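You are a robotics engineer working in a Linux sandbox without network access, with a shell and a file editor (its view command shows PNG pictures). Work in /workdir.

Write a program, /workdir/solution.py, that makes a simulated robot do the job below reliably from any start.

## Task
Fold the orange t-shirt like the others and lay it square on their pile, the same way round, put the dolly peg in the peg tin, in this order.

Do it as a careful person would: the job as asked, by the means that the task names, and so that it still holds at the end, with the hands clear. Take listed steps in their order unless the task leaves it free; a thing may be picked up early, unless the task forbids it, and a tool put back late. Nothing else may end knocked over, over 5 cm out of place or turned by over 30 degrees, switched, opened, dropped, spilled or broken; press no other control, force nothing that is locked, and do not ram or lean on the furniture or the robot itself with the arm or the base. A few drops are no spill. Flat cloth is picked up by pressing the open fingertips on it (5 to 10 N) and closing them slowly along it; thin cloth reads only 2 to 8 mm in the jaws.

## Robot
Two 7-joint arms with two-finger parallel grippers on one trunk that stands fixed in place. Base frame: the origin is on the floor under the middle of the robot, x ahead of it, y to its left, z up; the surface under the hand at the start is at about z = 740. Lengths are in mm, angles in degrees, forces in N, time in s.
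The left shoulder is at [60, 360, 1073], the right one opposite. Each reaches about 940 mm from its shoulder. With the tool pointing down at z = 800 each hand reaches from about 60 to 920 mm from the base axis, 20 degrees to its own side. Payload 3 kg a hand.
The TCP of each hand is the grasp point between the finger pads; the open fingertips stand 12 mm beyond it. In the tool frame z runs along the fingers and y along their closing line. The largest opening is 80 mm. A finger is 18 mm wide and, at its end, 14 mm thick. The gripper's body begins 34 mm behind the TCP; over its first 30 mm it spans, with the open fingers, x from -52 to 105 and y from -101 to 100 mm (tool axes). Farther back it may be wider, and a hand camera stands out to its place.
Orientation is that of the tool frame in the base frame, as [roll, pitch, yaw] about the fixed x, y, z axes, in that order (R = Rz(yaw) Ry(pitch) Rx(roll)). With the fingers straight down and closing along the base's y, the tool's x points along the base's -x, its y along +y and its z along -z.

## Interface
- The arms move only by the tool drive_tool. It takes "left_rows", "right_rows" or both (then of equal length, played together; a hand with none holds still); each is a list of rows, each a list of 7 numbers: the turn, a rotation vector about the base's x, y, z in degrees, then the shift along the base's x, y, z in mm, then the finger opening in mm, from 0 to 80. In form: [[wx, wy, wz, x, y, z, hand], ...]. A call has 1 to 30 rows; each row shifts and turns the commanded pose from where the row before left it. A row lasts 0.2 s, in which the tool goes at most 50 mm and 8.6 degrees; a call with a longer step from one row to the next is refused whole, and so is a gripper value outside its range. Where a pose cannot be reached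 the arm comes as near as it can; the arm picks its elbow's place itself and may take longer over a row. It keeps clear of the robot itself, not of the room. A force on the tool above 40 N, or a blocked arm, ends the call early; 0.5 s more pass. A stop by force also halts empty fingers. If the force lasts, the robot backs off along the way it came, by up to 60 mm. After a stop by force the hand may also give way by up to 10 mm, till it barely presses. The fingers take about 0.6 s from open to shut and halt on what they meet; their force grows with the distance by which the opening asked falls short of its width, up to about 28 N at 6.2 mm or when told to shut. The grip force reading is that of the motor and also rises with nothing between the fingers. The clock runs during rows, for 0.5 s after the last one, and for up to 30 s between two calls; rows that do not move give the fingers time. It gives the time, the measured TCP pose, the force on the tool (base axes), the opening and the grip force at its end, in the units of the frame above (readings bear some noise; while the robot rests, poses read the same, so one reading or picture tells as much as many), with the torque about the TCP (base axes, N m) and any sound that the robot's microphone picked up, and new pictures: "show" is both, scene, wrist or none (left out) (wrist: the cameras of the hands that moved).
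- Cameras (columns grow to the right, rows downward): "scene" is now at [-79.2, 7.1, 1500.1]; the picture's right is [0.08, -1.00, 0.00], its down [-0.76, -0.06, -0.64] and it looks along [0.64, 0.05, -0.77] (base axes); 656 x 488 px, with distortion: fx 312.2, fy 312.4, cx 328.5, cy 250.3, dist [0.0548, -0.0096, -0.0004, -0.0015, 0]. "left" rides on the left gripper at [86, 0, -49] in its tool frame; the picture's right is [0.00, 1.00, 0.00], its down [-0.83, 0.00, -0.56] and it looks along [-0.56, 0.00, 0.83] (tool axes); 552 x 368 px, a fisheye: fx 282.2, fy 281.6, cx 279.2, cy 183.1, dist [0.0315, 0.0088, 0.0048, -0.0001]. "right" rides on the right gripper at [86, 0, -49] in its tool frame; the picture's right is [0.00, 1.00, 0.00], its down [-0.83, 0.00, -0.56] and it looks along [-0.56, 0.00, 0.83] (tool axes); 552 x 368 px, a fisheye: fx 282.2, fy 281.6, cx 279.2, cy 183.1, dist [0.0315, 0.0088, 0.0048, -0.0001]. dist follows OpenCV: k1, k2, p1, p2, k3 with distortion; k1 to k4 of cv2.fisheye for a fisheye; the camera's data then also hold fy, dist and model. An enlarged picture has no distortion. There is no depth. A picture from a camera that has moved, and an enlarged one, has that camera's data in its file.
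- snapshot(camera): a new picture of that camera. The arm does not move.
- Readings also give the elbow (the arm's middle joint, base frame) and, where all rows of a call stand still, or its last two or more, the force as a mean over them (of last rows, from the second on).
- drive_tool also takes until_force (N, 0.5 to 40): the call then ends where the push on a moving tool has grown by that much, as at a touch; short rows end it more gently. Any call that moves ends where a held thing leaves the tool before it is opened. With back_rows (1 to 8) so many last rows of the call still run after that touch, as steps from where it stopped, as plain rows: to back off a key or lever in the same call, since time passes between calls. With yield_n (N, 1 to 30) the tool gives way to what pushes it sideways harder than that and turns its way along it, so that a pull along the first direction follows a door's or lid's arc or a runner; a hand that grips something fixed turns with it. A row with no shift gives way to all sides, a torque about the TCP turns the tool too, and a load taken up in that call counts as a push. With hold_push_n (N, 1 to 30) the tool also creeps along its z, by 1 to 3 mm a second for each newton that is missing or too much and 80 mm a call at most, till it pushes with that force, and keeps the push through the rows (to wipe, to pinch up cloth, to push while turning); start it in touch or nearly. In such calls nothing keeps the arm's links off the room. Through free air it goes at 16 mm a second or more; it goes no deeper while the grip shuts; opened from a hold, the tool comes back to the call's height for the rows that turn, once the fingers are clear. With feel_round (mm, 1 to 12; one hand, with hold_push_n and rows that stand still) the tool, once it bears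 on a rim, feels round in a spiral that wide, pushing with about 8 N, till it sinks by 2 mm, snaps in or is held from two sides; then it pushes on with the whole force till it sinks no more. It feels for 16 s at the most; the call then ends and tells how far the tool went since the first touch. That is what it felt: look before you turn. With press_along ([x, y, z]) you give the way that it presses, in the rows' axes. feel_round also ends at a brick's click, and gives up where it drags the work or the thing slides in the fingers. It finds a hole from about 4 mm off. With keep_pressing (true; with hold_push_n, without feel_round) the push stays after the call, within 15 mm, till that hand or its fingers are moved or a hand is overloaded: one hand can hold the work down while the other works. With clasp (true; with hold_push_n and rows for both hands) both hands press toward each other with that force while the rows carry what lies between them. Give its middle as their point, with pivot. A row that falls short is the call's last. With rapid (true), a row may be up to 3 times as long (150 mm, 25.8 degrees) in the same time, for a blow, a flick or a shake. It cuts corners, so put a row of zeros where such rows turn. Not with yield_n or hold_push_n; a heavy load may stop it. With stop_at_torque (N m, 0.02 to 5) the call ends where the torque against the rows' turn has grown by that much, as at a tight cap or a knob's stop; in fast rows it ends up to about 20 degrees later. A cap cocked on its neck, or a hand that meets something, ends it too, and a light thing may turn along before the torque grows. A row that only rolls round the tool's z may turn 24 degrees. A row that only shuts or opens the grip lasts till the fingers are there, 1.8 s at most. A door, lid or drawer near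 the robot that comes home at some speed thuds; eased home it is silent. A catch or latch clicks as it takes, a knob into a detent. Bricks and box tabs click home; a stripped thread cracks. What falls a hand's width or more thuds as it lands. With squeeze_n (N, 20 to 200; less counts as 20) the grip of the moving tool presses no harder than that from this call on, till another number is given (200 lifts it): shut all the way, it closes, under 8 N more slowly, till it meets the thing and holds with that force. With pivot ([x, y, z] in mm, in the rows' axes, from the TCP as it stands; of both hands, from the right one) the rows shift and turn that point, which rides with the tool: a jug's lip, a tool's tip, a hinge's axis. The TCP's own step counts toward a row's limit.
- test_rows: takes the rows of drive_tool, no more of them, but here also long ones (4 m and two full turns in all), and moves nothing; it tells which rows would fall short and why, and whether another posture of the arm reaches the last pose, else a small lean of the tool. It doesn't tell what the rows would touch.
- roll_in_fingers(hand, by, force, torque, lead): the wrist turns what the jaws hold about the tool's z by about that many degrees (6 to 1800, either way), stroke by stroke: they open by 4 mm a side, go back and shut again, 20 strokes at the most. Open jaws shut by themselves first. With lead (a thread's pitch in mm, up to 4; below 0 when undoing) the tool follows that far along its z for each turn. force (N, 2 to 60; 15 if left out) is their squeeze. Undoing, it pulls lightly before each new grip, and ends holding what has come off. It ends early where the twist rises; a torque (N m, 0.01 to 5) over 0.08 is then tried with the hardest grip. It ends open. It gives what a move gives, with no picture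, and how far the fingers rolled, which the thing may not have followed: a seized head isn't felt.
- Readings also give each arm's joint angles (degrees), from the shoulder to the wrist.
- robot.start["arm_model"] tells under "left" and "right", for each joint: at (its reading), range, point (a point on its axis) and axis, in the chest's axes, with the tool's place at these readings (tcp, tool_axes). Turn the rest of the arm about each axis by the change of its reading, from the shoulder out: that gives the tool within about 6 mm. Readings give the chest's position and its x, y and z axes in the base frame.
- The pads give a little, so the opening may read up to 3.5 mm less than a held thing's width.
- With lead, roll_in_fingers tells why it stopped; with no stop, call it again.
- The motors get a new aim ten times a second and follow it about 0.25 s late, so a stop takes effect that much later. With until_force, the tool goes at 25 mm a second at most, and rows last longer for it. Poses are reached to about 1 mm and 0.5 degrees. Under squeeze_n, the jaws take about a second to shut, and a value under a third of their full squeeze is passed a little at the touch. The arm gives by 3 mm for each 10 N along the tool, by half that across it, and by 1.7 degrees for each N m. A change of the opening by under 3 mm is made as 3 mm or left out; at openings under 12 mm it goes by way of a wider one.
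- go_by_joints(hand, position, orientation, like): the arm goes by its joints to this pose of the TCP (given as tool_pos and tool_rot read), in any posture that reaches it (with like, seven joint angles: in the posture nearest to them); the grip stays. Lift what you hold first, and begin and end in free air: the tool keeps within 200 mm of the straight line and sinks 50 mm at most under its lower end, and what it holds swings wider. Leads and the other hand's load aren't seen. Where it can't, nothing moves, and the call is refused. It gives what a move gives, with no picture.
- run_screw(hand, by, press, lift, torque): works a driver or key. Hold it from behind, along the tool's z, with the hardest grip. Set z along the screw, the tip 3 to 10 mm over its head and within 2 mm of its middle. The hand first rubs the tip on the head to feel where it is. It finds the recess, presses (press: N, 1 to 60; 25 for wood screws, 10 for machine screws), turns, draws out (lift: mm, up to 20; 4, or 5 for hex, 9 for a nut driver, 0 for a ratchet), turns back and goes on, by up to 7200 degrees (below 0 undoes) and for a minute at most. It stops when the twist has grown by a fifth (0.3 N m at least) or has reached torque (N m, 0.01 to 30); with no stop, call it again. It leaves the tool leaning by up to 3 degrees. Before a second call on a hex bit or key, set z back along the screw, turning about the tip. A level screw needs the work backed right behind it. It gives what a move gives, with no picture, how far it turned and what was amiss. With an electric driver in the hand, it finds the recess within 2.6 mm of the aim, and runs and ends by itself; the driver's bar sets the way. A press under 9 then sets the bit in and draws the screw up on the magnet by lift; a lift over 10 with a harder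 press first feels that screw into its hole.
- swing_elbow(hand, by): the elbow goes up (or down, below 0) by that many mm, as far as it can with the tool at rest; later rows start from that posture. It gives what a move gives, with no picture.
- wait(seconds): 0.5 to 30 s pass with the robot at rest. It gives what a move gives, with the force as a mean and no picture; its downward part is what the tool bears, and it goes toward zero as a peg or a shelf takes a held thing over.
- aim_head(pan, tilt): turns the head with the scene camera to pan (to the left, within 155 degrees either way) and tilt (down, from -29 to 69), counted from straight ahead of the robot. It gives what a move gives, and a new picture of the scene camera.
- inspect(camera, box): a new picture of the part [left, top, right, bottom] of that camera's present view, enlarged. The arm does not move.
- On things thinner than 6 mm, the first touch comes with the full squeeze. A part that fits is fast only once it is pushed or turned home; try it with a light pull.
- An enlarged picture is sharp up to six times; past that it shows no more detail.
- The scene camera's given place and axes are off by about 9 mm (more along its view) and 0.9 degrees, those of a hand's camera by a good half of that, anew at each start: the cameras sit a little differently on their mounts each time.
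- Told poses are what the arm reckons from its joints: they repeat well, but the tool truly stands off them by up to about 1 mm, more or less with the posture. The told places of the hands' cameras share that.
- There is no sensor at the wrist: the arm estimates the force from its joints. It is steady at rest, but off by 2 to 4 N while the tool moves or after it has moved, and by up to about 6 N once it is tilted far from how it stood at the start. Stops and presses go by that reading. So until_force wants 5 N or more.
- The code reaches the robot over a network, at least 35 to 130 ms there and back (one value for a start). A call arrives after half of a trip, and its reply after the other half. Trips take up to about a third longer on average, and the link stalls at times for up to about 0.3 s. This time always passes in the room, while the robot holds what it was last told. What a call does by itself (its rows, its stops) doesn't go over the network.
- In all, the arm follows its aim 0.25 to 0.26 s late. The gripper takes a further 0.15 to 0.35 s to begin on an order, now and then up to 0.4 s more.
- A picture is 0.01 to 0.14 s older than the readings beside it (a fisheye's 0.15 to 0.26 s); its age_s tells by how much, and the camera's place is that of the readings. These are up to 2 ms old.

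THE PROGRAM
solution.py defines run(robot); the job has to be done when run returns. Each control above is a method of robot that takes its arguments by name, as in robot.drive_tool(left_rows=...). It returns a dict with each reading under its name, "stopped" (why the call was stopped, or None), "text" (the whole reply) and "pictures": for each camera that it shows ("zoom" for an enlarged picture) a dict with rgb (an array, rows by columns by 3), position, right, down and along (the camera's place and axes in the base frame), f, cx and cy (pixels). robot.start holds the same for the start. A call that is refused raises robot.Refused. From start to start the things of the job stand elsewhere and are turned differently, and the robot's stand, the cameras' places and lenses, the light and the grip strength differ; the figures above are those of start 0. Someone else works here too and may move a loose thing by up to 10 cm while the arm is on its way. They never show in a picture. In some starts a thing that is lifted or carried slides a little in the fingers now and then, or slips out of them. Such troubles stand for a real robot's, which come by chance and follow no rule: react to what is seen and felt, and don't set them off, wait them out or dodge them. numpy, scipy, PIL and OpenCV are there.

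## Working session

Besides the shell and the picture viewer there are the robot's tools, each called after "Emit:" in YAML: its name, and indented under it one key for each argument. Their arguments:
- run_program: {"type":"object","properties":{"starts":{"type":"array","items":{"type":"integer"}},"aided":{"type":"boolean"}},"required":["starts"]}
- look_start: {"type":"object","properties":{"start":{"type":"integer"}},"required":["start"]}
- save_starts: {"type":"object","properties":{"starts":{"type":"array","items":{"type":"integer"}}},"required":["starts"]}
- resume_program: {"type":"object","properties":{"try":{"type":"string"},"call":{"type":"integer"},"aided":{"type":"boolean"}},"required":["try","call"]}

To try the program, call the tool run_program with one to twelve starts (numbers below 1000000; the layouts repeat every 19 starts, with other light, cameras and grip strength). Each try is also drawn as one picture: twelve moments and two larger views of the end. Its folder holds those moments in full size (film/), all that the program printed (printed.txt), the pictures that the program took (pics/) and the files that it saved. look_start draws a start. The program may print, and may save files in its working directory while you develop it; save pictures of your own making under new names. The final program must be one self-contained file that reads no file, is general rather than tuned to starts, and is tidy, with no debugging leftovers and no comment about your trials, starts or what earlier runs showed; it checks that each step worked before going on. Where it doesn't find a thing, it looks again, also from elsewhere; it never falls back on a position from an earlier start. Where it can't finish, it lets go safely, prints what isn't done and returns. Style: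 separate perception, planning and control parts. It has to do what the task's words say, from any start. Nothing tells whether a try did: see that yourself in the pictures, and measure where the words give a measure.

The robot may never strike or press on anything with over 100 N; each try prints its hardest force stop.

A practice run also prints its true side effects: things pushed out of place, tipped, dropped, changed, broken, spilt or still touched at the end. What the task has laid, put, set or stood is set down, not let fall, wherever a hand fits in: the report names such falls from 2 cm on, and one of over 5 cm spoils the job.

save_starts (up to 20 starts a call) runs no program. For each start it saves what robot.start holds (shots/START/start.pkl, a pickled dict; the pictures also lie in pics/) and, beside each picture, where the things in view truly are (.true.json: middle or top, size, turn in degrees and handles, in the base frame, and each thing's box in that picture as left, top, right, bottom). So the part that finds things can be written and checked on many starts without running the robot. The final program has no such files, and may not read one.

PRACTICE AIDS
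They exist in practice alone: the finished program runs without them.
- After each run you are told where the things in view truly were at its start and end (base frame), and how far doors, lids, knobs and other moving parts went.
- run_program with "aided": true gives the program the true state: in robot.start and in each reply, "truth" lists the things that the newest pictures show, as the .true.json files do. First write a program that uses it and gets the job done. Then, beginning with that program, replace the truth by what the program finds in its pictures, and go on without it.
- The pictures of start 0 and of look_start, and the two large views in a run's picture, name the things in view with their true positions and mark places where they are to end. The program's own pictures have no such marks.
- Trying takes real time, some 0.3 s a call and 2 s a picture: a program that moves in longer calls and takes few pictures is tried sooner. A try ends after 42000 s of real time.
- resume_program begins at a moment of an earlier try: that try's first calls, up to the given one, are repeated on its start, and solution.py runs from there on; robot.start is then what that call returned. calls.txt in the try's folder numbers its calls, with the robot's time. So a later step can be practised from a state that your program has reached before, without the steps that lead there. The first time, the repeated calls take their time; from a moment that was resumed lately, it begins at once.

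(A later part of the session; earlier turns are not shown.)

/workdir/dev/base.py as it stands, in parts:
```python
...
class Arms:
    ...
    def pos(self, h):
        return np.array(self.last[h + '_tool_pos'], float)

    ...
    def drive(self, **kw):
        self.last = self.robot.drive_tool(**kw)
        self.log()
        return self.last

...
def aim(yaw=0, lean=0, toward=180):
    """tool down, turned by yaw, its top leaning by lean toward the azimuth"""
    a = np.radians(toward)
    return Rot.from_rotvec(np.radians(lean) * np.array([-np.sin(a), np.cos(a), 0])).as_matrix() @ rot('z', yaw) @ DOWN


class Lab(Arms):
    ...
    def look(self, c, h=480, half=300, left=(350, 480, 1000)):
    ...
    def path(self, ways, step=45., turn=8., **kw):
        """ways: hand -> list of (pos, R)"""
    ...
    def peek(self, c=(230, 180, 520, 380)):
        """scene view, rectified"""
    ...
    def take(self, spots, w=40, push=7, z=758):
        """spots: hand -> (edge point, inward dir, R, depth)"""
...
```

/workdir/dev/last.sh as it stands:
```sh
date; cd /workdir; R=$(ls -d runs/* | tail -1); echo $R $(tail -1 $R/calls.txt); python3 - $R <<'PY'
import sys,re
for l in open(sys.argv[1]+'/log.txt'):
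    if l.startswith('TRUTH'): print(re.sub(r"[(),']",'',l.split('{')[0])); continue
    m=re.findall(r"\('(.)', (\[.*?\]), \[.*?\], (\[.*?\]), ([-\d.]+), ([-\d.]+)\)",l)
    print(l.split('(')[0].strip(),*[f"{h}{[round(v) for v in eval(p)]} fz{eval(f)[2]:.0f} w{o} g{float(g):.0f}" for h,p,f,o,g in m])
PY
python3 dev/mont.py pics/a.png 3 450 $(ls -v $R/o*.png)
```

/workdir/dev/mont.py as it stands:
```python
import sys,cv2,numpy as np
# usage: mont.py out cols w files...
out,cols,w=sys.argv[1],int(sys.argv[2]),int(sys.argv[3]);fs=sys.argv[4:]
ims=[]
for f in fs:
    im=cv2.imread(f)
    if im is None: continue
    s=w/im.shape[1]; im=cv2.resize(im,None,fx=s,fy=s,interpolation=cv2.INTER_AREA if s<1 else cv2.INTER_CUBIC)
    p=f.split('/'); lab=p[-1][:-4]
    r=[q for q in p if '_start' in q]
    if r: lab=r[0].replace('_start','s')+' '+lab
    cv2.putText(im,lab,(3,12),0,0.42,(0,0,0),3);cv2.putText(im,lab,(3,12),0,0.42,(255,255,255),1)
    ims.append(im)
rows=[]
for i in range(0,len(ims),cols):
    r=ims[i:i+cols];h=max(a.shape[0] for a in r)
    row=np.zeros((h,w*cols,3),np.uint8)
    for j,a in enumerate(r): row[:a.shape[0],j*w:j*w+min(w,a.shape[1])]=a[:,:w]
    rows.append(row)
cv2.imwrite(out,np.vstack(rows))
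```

View /workdir/pics/a.png

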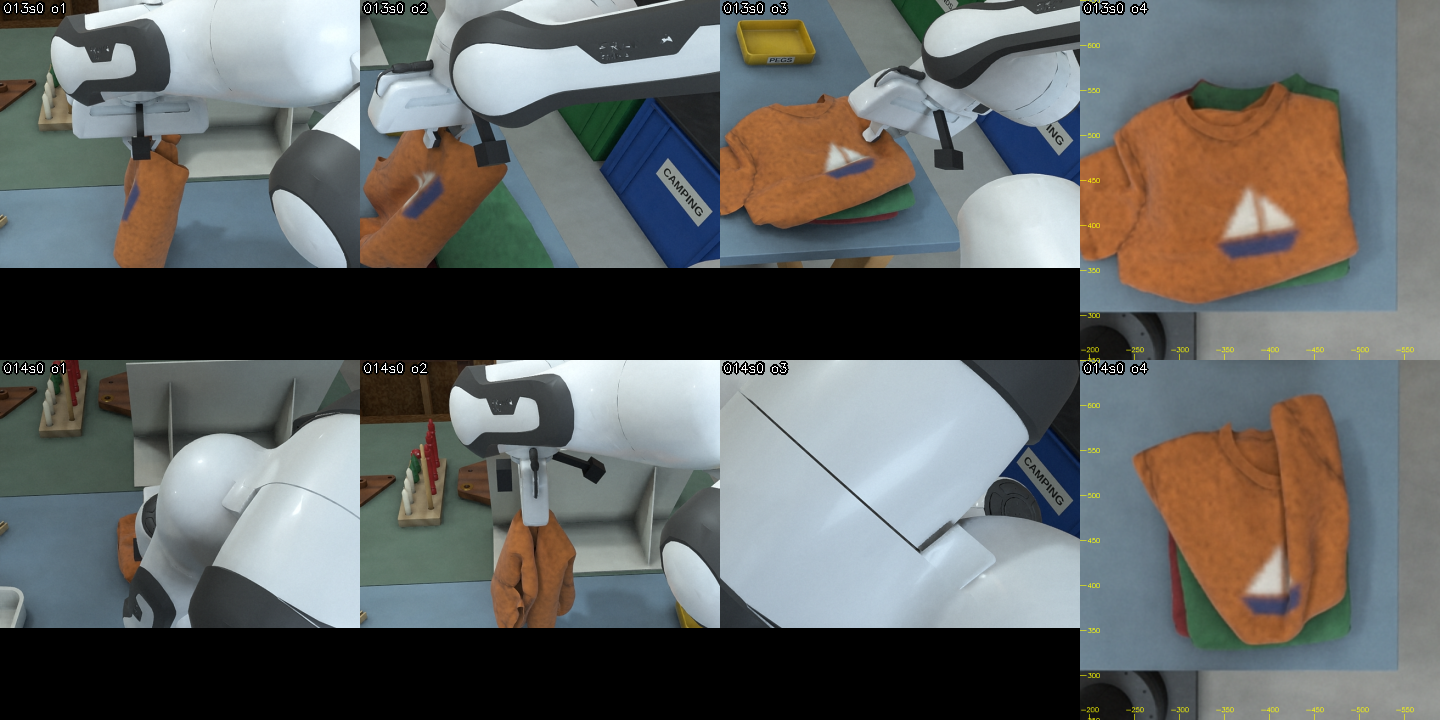

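```bash
cd /workdir; cat > dev/e11.py <<'EOF'

def run(robot):
    A = Lab(robot)
    A.take({'right': ((680, -126), (0, 1), aim(0, 10, -90), 34)}, w=50, z=762)
    def pose(c, a, z, lean, r=72):
        t = np.radians(a - 90)
        return ((c[0] + r * np.cos(t), c[1] + r * np.sin(t), z), aim(a, lean, a - 90))
    A.path({'right': [pose((680, -26), 0, 768, 22)] + [pose((680 - 13 * i, -26 - 3 * i), -9 * i, 768, 22) for i in range(1, 11)]}, turn=8.5)
    A.peek((230, 180, 430, 330))
    A.path({'right': [pose((550 - 13 * i, -56 - 5 * i), -90 + 9.5 * i, 768, 22) for i in range(1, 11)]}, turn=8.5)
    A.peek((290, 220, 490, 370))
    c = lambda s: (438 - s * .087, -396 + s)
    A.path({'right': [pose(c(270), 5, 825, 30, 60), pose(c(230), 5, 840, 30, 50), pose(c(130), 5, 840, 30, 50)]}, step=30)
    A.peek((330, 220, 530, 370))
    A.path({'right': [pose(c(100), 5, 812, 25, 60), pose(c(0), 5, 810, 25)]}, step=30)
    A.peek((400, 220, 600, 370))
    A.grip['right'] = 35.
    A.path({'right': [pose(c(-1), 5, 812, 25), pose(c(-2), 5, 814, 25), pose(c(-3), 5, 816, 25), pose(c(-35), 5, 820, 25), pose(c(-50), 5, 880, 25)]})
    A.look([450, -390], half=200, left=None)
EOF
cat dev/base.py dev/e11.py > solution.py
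```

```text
(no output)
```

Emit:
resume_program:
  try: "011_start0"
  call: 81
  aided: true

```text
start 0: the program ran to its end; ended at 185 s after 13 calls; force stops 0; side effects: none; picture: runs/015_start0/film.png
truly, at the start (base frame, mm): orange t-shirt middle [475.0, 360.0, 770.0], its own corners (two of the hem, then the upper outer ends) [[449.0, 379.0, 746.0], [436.0, 357.0, 746.0], [477.0, 269.0, 745.0], [394.0, 445.0, 745.0]], the middle of its top edge [497.0, 403.0, 745.0], 25% lying open; dolly peg middle [739.0, 318.0, 748.0], turned -33.0 degrees; peg tin top [719.0, -389.0, 744.0], turned -93.0 degrees; shallow laundry basket middle [461.0, 349.0, 765.0], turned -97.0 degrees; yellow two-by-two brick middle [366.0, 569.0, 752.0], turned 94.0 degrees; blue two-by-two brick middle [483.0, 601.0, 752.0], turned 87.0 degrees; blue two-by-four brick middle [364.0, 646.0, 752.0], turned -91.0 degrees; clear blue two-by-two brick middle [486.0, 664.0, 752.0], turned -94.0 degrees; yellow two-by-two brick middle [426.0, 721.0, 752.0], turned -92.0 degrees; yellow two-by-two brick middle [364.0, 720.0, 752.0], turned 86.0 degrees; black two-by-two brick middle [482.0, 723.0, 752.0], turned 94.0 degrees; red two-by-four brick middle [546.0, 704.0, 752.0], turned 91.0 degrees
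truly, at the end (base frame, mm): orange t-shirt middle [429.0, -392.0, 792.0], its own corners (two of the hem, then the upper outer ends) [[520.0, -304.0, 773.0], [512.0, -434.0, 791.0], [457.0, -399.0, 796.0], [410.0, -306.0, 769.0]], the middle of its top edge [539.0, -371.0, 790.0], 28% lying open; dolly peg middle [739.0, 318.0, 748.0], turned -33.0 degrees; peg tin top [719.0, -389.0, 744.0], turned -93.0 degrees; yellow two-by-two brick middle [366.0, 569.0, 752.0], turned 94.0 degrees; blue two-by-four brick middle [364.0, 646.0, 752.0], turned -91.0 degrees; shallow laundry basket middle [461.0, 349.0, 765.0], turned -97.0 degrees; blue two-by-two brick middle [483.0, 601.0, 752.0], turned 87.0 degrees; clear blue two-by-two brick middle [486.0, 664.0, 752.0], turned -94.0 degrees; yellow two-by-two brick middle [364.0, 720.0, 752.0], turned 86.0 degrees; yellow two-by-two brick middle [426.0, 721.0, 752.0], turned -92.0 degrees; black two-by-two brick middle [482.0, 723.0, 752.0], turned 94.0 degrees; folded green t-shirt middle [449.0, -428.0, 771.0], turned -81.0 degrees; red two-by-four brick middle [546.0, 704.0, 752.0], turned 91.0 degrees; folded red t-shirt middle [453.0, -386.0, 750.0], turned -90.0 degrees; peg tin middle [719.0, -389.0, 755.0], turned -93.0 degrees
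```

```bash
cd /workdir; bash /workdir/dev/last.sh | sed 's/l\[[^r]*r\[/r[/'
```

```text
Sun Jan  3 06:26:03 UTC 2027
runs/015_start0 94 184.7 s inspect
t=164.2 real=5 r[681, -116, 762] fz-0 w50.0 g0
t=166.3 real=24 r[682, -95, 759] fz9 w8.9 g25
t=171.3 real=84 r[476, -55, 764] fz2 w8.2 g24
TRUTH centre [546 -42 753] own_corners [[635 -127 751] [501 -129 747] [540 -74 753] [630 -18 749]] neck [568 -152 742] top_z 783 lies_open 0.29 
TRUTH centre [445 -396 771] yaw -85 
t=176.1 real=140 r[426, -179, 767] fz0 w8.0 g23
TRUTH centre [441 -113 754] own_corners [[558 -77 751] [500 -176 746] [461 -129 755] [458 -29 750]] neck [549 -143 763] top_z 785 lies_open 0.27 
TRUTH centre [445 -396 771] yaw -85 
t=178.4 real=166 r[431, -315, 840] fz-1 w8.0 g24
TRUTH centre [425 -261 783] own_corners [[524 -197 751] [490 -301 791] [450 -269 780] [414 -186 749]] neck [524 -266 763] top_z 856 lies_open 0.23 
TRUTH centre [445 -396 771] yaw -85 
t=180.4 real=191 r[445, -468, 810] fz1 w8.0 g23
TRUTH centre [430 -393 792] own_corners [[520 -304 775] [513 -435 792] [457 -401 796] [411 -306 770]] neck [540 -374 794] top_z 826 lies_open 0.27 
TRUTH centre [449 -428 771] yaw -81 
t=182.4 real=210 r[449, -517, 880] fz-1 w35.0 g0
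t=184.6 real=212 r[505, -390, 1144] fz0 w79.6 g0
TRUTH centre [429 -392 792] own_corners [[520 -304 773] [512 -434 791] [457 -399 796] [410 -306 769]] neck [539 -371 790] top_z 824 lies_open 0.28 
TRUTH centre [449 -428 771] yaw -81 
```

View /workdir/pics/a.png

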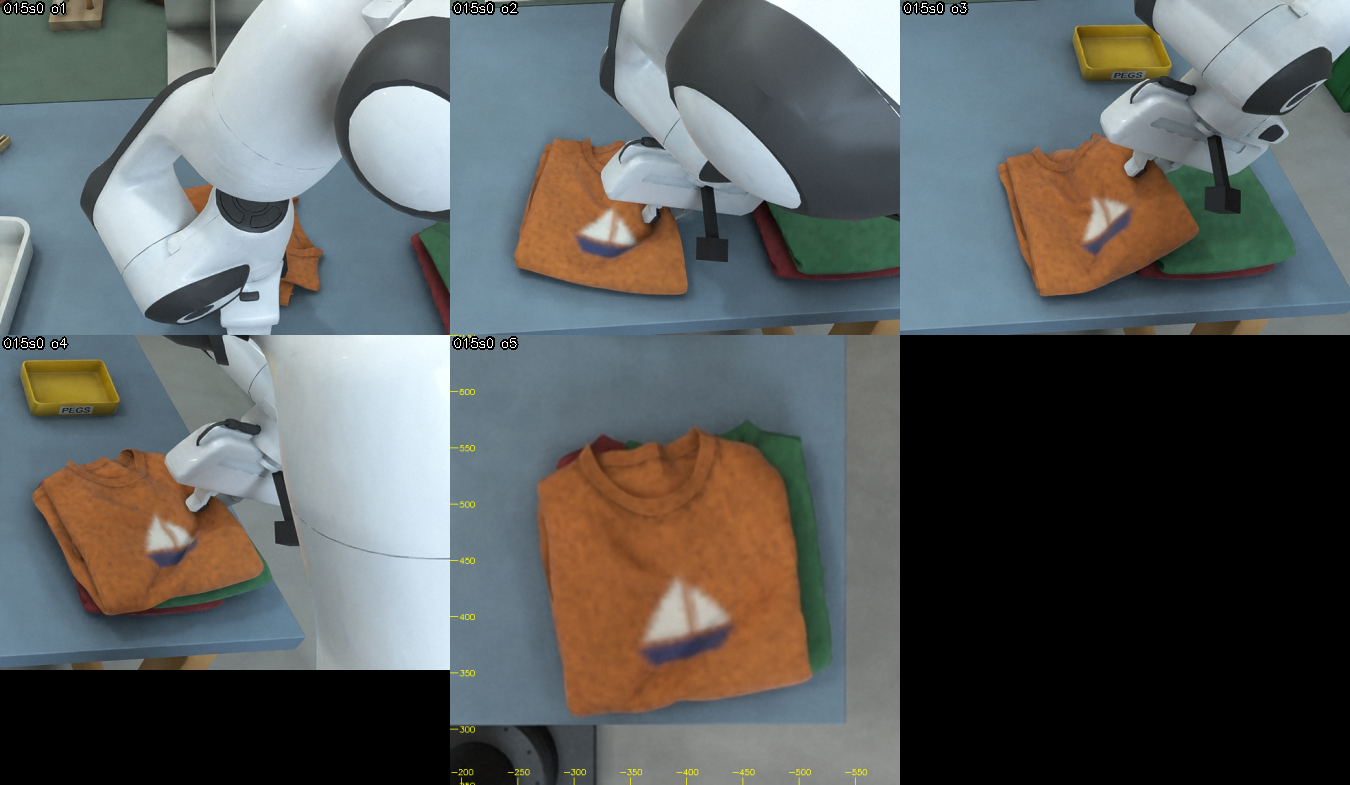

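```bash
cd /workdir; cat > dev/e12.py <<'EOF'

def run(robot):
    A = Lab(robot)
    A.grip['right'] = 80.
    A.path({'right': [((678, -28, 830), aim(90)), ((678, -28, 775), None), ((678, -28, 760), None)]})
    A.drive(right_rows=[[0] * 6 + [80]] * 3, hold_push_n=5)
    A.path({'right': [((560, -60, A.pos('right')[2]), aim(-50))]}, hold_push_n=5)
    A.path({'right': [((560, -60, 830), None)]})
    A.look([560, -60], half=200, left=None)
    A.path({'right': [((560, -60, 830), aim(-50)), ((560, -60, 775), None), ((560, -60, 760), None)]})
    A.drive(right_rows=[[0] * 6 + [80]] * 3, hold_push_n=5)
    A.path({'right': [((430, -100, A.pos('right')[2]), aim(95))]}, hold_push_n=5)
    A.path({'right': [((430, -100, 830), None)]})
    A.look([430, -100], half=200, left=None)
EOF
cat dev/base.py dev/e12.py > solution.py
```

```text
(no output)
```

Emit:
resume_program:
  try: "011_start0"
  call: 81
  aided: true

```text
start 0: the program ran to its end; ended at 187 s after 12 calls; force stops 0; side effects: none; picture: runs/016_start0/film.png
truly, at the start (base frame, mm): orange t-shirt middle [475.0, 360.0, 770.0], its own corners (two of the hem, then the upper outer ends) [[449.0, 379.0, 746.0], [436.0, 357.0, 746.0], [477.0, 269.0, 745.0], [394.0, 445.0, 745.0]], the middle of its top edge [497.0, 403.0, 745.0], 25% lying open; dolly peg middle [739.0, 318.0, 748.0], turned -33.0 degrees; peg tin top [719.0, -389.0, 744.0], turned -93.0 degrees; shallow laundry basket middle [461.0, 349.0, 765.0], turned -97.0 degrees; yellow two-by-two brick middle [366.0, 569.0, 752.0], turned 94.0 degrees; blue two-by-two brick middle [483.0, 601.0, 752.0], turned 87.0 degrees; blue two-by-four brick middle [364.0, 646.0, 752.0], turned -91.0 degrees; clear blue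 two-by-two brick middle [486.0, 664.0, 752.0], turned -94.0 degrees; yellow two-by-two brick middle [426.0, 721.0, 752.0], turned -92.0 degrees; yellow two-by-two brick middle [364.0, 720.0, 752.0], turned 86.0 degrees; black two-by-two brick middle [482.0, 723.0, 752.0], turned 94.0 degrees; red two-by-four brick middle [546.0, 704.0, 752.0], turned 91.0 degrees
truly, at the end (base frame, mm): orange t-shirt middle [431.0, -100.0, 752.0], its own corners (two of the hem, then the upper outer ends) [[526.0, -24.0, 751.0], [514.0, -146.0, 747.0], [462.0, -112.0, 748.0], [416.0, -14.0, 750.0]], the middle of its top edge [547.0, -83.0, 742.0], 31% lying open; dolly peg middle [739.0, 318.0, 748.0], turned -33.0 degrees; peg tin top [719.0, -389.0, 744.0], turned -93.0 degrees; yellow two-by-two brick middle [366.0, 569.0, 752.0], turned 94.0 degrees; blue two-by-four brick middle [364.0, 646.0, 752.0], turned -91.0 degrees; shallow laundry basket middle [461.0, 349.0, 765.0], turned -97.0 degrees; blue two-by-two brick middle [483.0, 601.0, 752.0], turned 87.0 degrees; clear blue two-by-two brick middle [486.0, 664.0, 752.0], turned -94.0 degrees; yellow two-by-two brick middle [364.0, 720.0, 752.0], turned 86.0 degrees; yellow two-by-two brick middle [426.0, 721.0, 752.0], turned -92.0 degrees; black two-by-two brick middle [482.0, 723.0, 752.0], turned 94.0 degrees; red two-by-four brick middle [546.0, 704.0, 752.0], turned 91.0 degrees
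```

```bash
cd /workdir; bash /workdir/dev/last.sh | sed 's/l\[[^r]*r\[/r[/'
```

```text
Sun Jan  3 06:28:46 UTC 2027
runs/016_start0 93 186.5 s inspect
t=165.0 real=4 r[679, -28, 761] fz3 w80.0 g0
t=166.2 real=12 r[679, -28, 760] fz4 w80.0 g0
t=170.4 real=41 r[561, -60, 759] fz4 w80.0 g0
t=171.4 real=46 r[559, -60, 827] fz-0 w80.0 g0
t=173.7 real=47 r[616, -60, 1145] fz1 w80.0 g0
TRUTH centre [557 -56 752] own_corners [[539 -176 750] [466 -78 747] [527 -67 750] [625 -111 749]] neck [482 -143 742] top_z 774 lies_open 0.32 
t=176.6 real=52 r[560, -60, 760] fz4 w80.0 g0
t=177.8 real=59 r[560, -60, 760] fz5 w80.0 g0
t=182.2 real=90 r[432, -99, 759] fz6 w80.0 g0
t=183.2 real=96 r[428, -100, 827] fz-1 w80.0 g0
t=186.4 real=97 r[486, -101, 1144] fz-0 w80.0 g0
TRUTH centre [431 -100 752] own_corners [[526 -24 751] [514 -146 747] [462 -112 748] [416 -14 750]] neck [547 -83 742] top_z 775 lies_open 0.31 
```

View /workdir/pics/a.png

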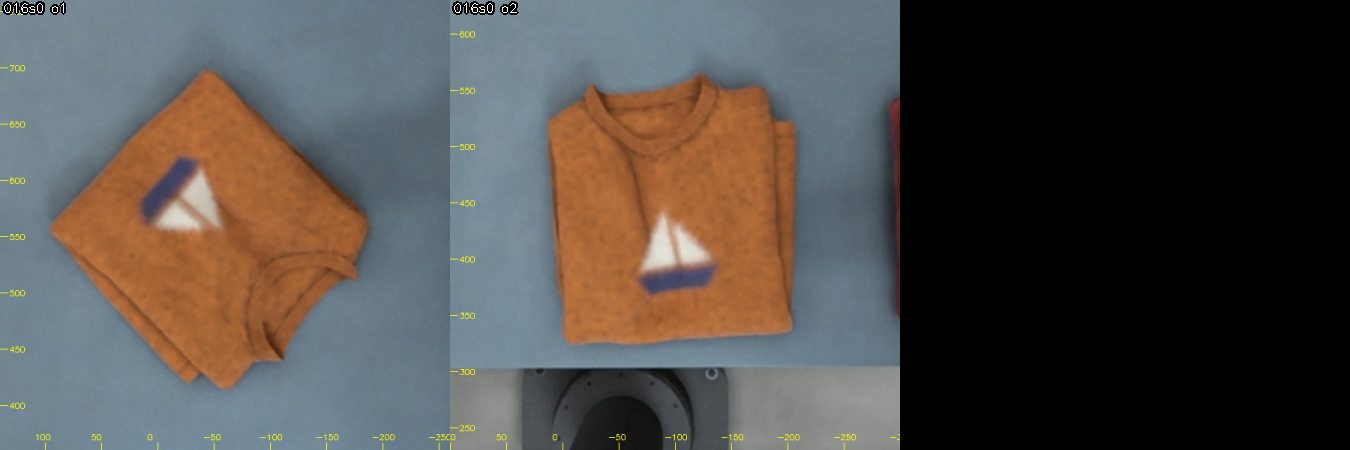

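```bash
cd /workdir; cat > dev/e13.py <<'EOF'

def run(robot):
    A = Lab(robot)
    A.take({'right': ((450 + DX, -200), (-.087, 1), aim(5, 5, -85), DEP)}, w=50, z=762)
    def pose(s, z, lean):
        return ((451 + DX - s * .087, -490 + DEP - 10 + s, z), aim(5, lean, -85))
    A.path({'right': [pose(305, 810, LEAN * .6), pose(290, Z, LEAN), pose(215, Z, LEAN)]}, step=30)
    A.peek((310, 220, 490, 360))
    A.path({'right': [pose(130, Z, LEAN), pose(90, Z2, LEAN)]}, step=30)
    A.peek((360, 220, 540, 360))
    A.path({'right': [pose(12, Z2, LEAN), pose(0, 812, min(LEAN, 25))]}, step=30)
    A.peek((410, 220, 590, 360))
    A.grip['right'] = 35.
    l = min(LEAN, 25)
    A.path({'right': [pose(-1, 813, l), pose(-2, 814, l), pose(-3, 816, l), pose(-20, 825, l), pose(-50, 880, l)]})
    A.look([450, -390], half=200, left=None)
EOF
(cat dev/base.py; echo "DX,DEP,LEAN,Z,Z2=0,34,25,845,835"; cat dev/e13.py) > solution.py
```

```text
(no output)
```

Emit:
resume_program:
  try: "016_start0"
  call: 93
  aided: true

```text
start 0: the program ran to its end; ended at 201 s after 11 calls; force stops 0; side effects: none; picture: runs/017_start0/film.png
truly, at the start (base frame, mm): orange t-shirt middle [475.0, 360.0, 770.0], its own corners (two of the hem, then the upper outer ends) [[449.0, 379.0, 746.0], [436.0, 357.0, 746.0], [477.0, 269.0, 745.0], [394.0, 445.0, 745.0]], the middle of its top edge [497.0, 403.0, 745.0], 25% lying open; dolly peg middle [739.0, 318.0, 748.0], turned -33.0 degrees; peg tin top [719.0, -389.0, 744.0], turned -93.0 degrees; shallow laundry basket middle [461.0, 349.0, 765.0], turned -97.0 degrees; yellow two-by-two brick middle [366.0, 569.0, 752.0], turned 94.0 degrees; blue two-by-two brick middle [483.0, 601.0, 752.0],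 turned 87.0 degrees; blue two-by-four brick middle [364.0, 646.0, 752.0], turned -91.0 degrees; clear blue two-by-two brick middle [486.0, 664.0, 752.0], turned -94.0 degrees; yellow two-by-two brick middle [426.0, 721.0, 752.0], turned -92.0 degrees; yellow two-by-two brick middle [364.0, 720.0, 752.0], turned 86.0 degrees; black two-by-two brick middle [482.0, 723.0, 752.0], turned 94.0 degrees; red two-by-four brick middle [546.0, 704.0, 752.0], turned 91.0 degrees
truly, at the end (base frame, mm): orange t-shirt middle [435.0, -372.0, 791.0], its own corners (two of the hem, then the upper outer ends) [[529.0, -285.0, 783.0], [517.0, -427.0, 794.0], [459.0, -381.0, 790.0], [424.0, -280.0, 765.0]], the middle of its top edge [548.0, -366.0, 783.0], 29% lying open; dolly peg middle [739.0, 318.0, 748.0], turned -33.0 degrees; peg tin top [719.0, -389.0, 744.0], turned -93.0 degrees; yellow two-by-two brick middle [366.0, 569.0, 752.0], turned 94.0 degrees; blue two-by-four brick middle [364.0, 646.0, 752.0], turned -91.0 degrees; shallow laundry basket middle [461.0, 349.0, 765.0], turned -97.0 degrees; blue two-by-two brick middle [483.0, 601.0, 752.0], turned 87.0 degrees; clear blue two-by-two brick middle [486.0, 664.0, 752.0], turned -94.0 degrees; yellow two-by-two brick middle [364.0, 720.0, 752.0], turned 86.0 degrees; yellow two-by-two brick middle [426.0, 721.0, 752.0], turned -92.0 degrees; black two-by-two brick middle [482.0, 723.0, 752.0], turned 94.0 degrees; folded green t-shirt middle [445.0, -396.0, 771.0], turned -85.0 degrees; red two-by-four brick middle [546.0, 704.0, 752.0], turned 91.0 degrees; folded red t-shirt middle [453.0, -386.0, 750.0], turned -90.0 degrees; peg tin middle [719.0, -389.0, 755.0], turned -93.0 degrees
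```

```bash
cd /workdir; bash /workdir/dev/last.sh | sed 's/l\[[^r]*r\[/r[/' | sed -n '1,4p;$p'; (cat dev/base.py; echo "DX,DEP,LEAN,Z,Z2=0,34,0,850,840"; cat dev/e13.py) > solution.py
```

```text
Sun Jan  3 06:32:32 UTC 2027
runs/017_start0 104 200.8 s inspect
t=189.4 real=4 r[449, -191, 762] fz1 w50.0 g0
t=191.4 real=21 r[448, -169, 760] fz7 w7.2 g16
TRUTH centre [445 -396 771] yaw -85 
```

Emit:
resume_program:
  try: "016_start0"
  call: 93
  aided: true

```text
start 0: the program ran to its end; ended at 201 s after 11 calls; force stops 0; side effects: none; picture: runs/018_start0/film.png
truly, at the start (base frame, mm): orange t-shirt middle [475.0, 360.0, 770.0], its own corners (two of the hem, then the upper outer ends) [[449.0, 379.0, 746.0], [436.0, 357.0, 746.0], [477.0, 269.0, 745.0], [394.0, 445.0, 745.0]], the middle of its top edge [497.0, 403.0, 745.0], 25% lying open; dolly peg middle [739.0, 318.0, 748.0], turned -33.0 degrees; peg tin top [719.0, -389.0, 744.0], turned -93.0 degrees; shallow laundry basket middle [461.0, 349.0, 765.0], turned -97.0 degrees; yellow two-by-two brick middle [366.0, 569.0, 752.0], turned 94.0 degrees; blue two-by-two brick middle [483.0, 601.0, 752.0], turned 87.0 degrees; blue two-by-four brick middle [364.0, 646.0, 752.0], turned -91.0 degrees; clear blue two-by-two brick middle [486.0, 664.0, 752.0], turned -94.0 degrees; yellow two-by-two brick middle [426.0, 721.0, 752.0], turned -92.0 degrees; yellow two-by-two brick middle [364.0, 720.0, 752.0], turned 86.0 degrees; black two-by-two brick middle [482.0, 723.0, 752.0], turned 94.0 degrees; red two-by-four brick middle [546.0, 704.0, 752.0], turned 91.0 degrees
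truly, at the end (base frame, mm): orange t-shirt middle [436.0, -382.0, 793.0], its own corners (two of the hem, then the upper outer ends) [[532.0, -301.0, 791.0], [517.0, -435.0, 790.0], [461.0, -394.0, 787.0], [425.0, -288.0, 782.0]], the middle of its top edge [549.0, -374.0, 783.0], 30% lying open; dolly peg middle [739.0, 318.0, 748.0], turned -33.0 degrees; peg tin top [719.0, -389.0, 744.0], turned -93.0 degrees; yellow two-by-two brick middle [366.0, 569.0, 752.0], turned 94.0 degrees; blue two-by-four brick middle [364.0, 646.0, 752.0], turned -91.0 degrees; shallow laundry basket middle [461.0, 349.0, 765.0], turned -97.0 degrees; blue two-by-two brick middle [483.0, 601.0, 752.0], turned 87.0 degrees; clear blue two-by-two brick middle [486.0, 664.0, 752.0], turned -94.0 degrees; yellow two-by-two brick middle [364.0, 720.0, 752.0], turned 86.0 degrees; yellow two-by-two brick middle [426.0, 721.0, 752.0], turned -92.0 degrees; black two-by-two brick middle [482.0, 723.0, 752.0], turned 94.0 degrees; folded green t-shirt middle [445.0, -397.0, 771.0], turned -85.0 degrees; red two-by-four brick middle [546.0, 704.0, 752.0], turned 91.0 degrees; folded red t-shirt middle [453.0, -386.0, 750.0], turned -90.0 degrees; peg tin middle [719.0, -389.0, 755.0], turned -93.0 degrees
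```

```bash
cd /workdir; bash /workdir/dev/last.sh | sed 's/l\[[^r]*r\[/r[/' | sed -n '1,4p;$p'; python3 dev/mont.py pics/a.png 4 360 runs/017*/o*.png runs/018*/o*.png; grep own runs/01[78]*/log.txt | grep -o "top_z', [0-9]*"
```

```text
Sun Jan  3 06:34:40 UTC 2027
runs/018_start0 104 201.1 s inspect
t=189.4 real=5 r[449, -191, 762] fz1 w50.0 g0
t=191.4 real=23 r[448, -169, 759] fz7 w7.2 g16
TRUTH centre [445 -397 771] yaw -85 
top_z', 848
top_z', 841
top_z', 821
top_z', 819
top_z', 852
top_z', 846
top_z', 822
top_z', 818
```

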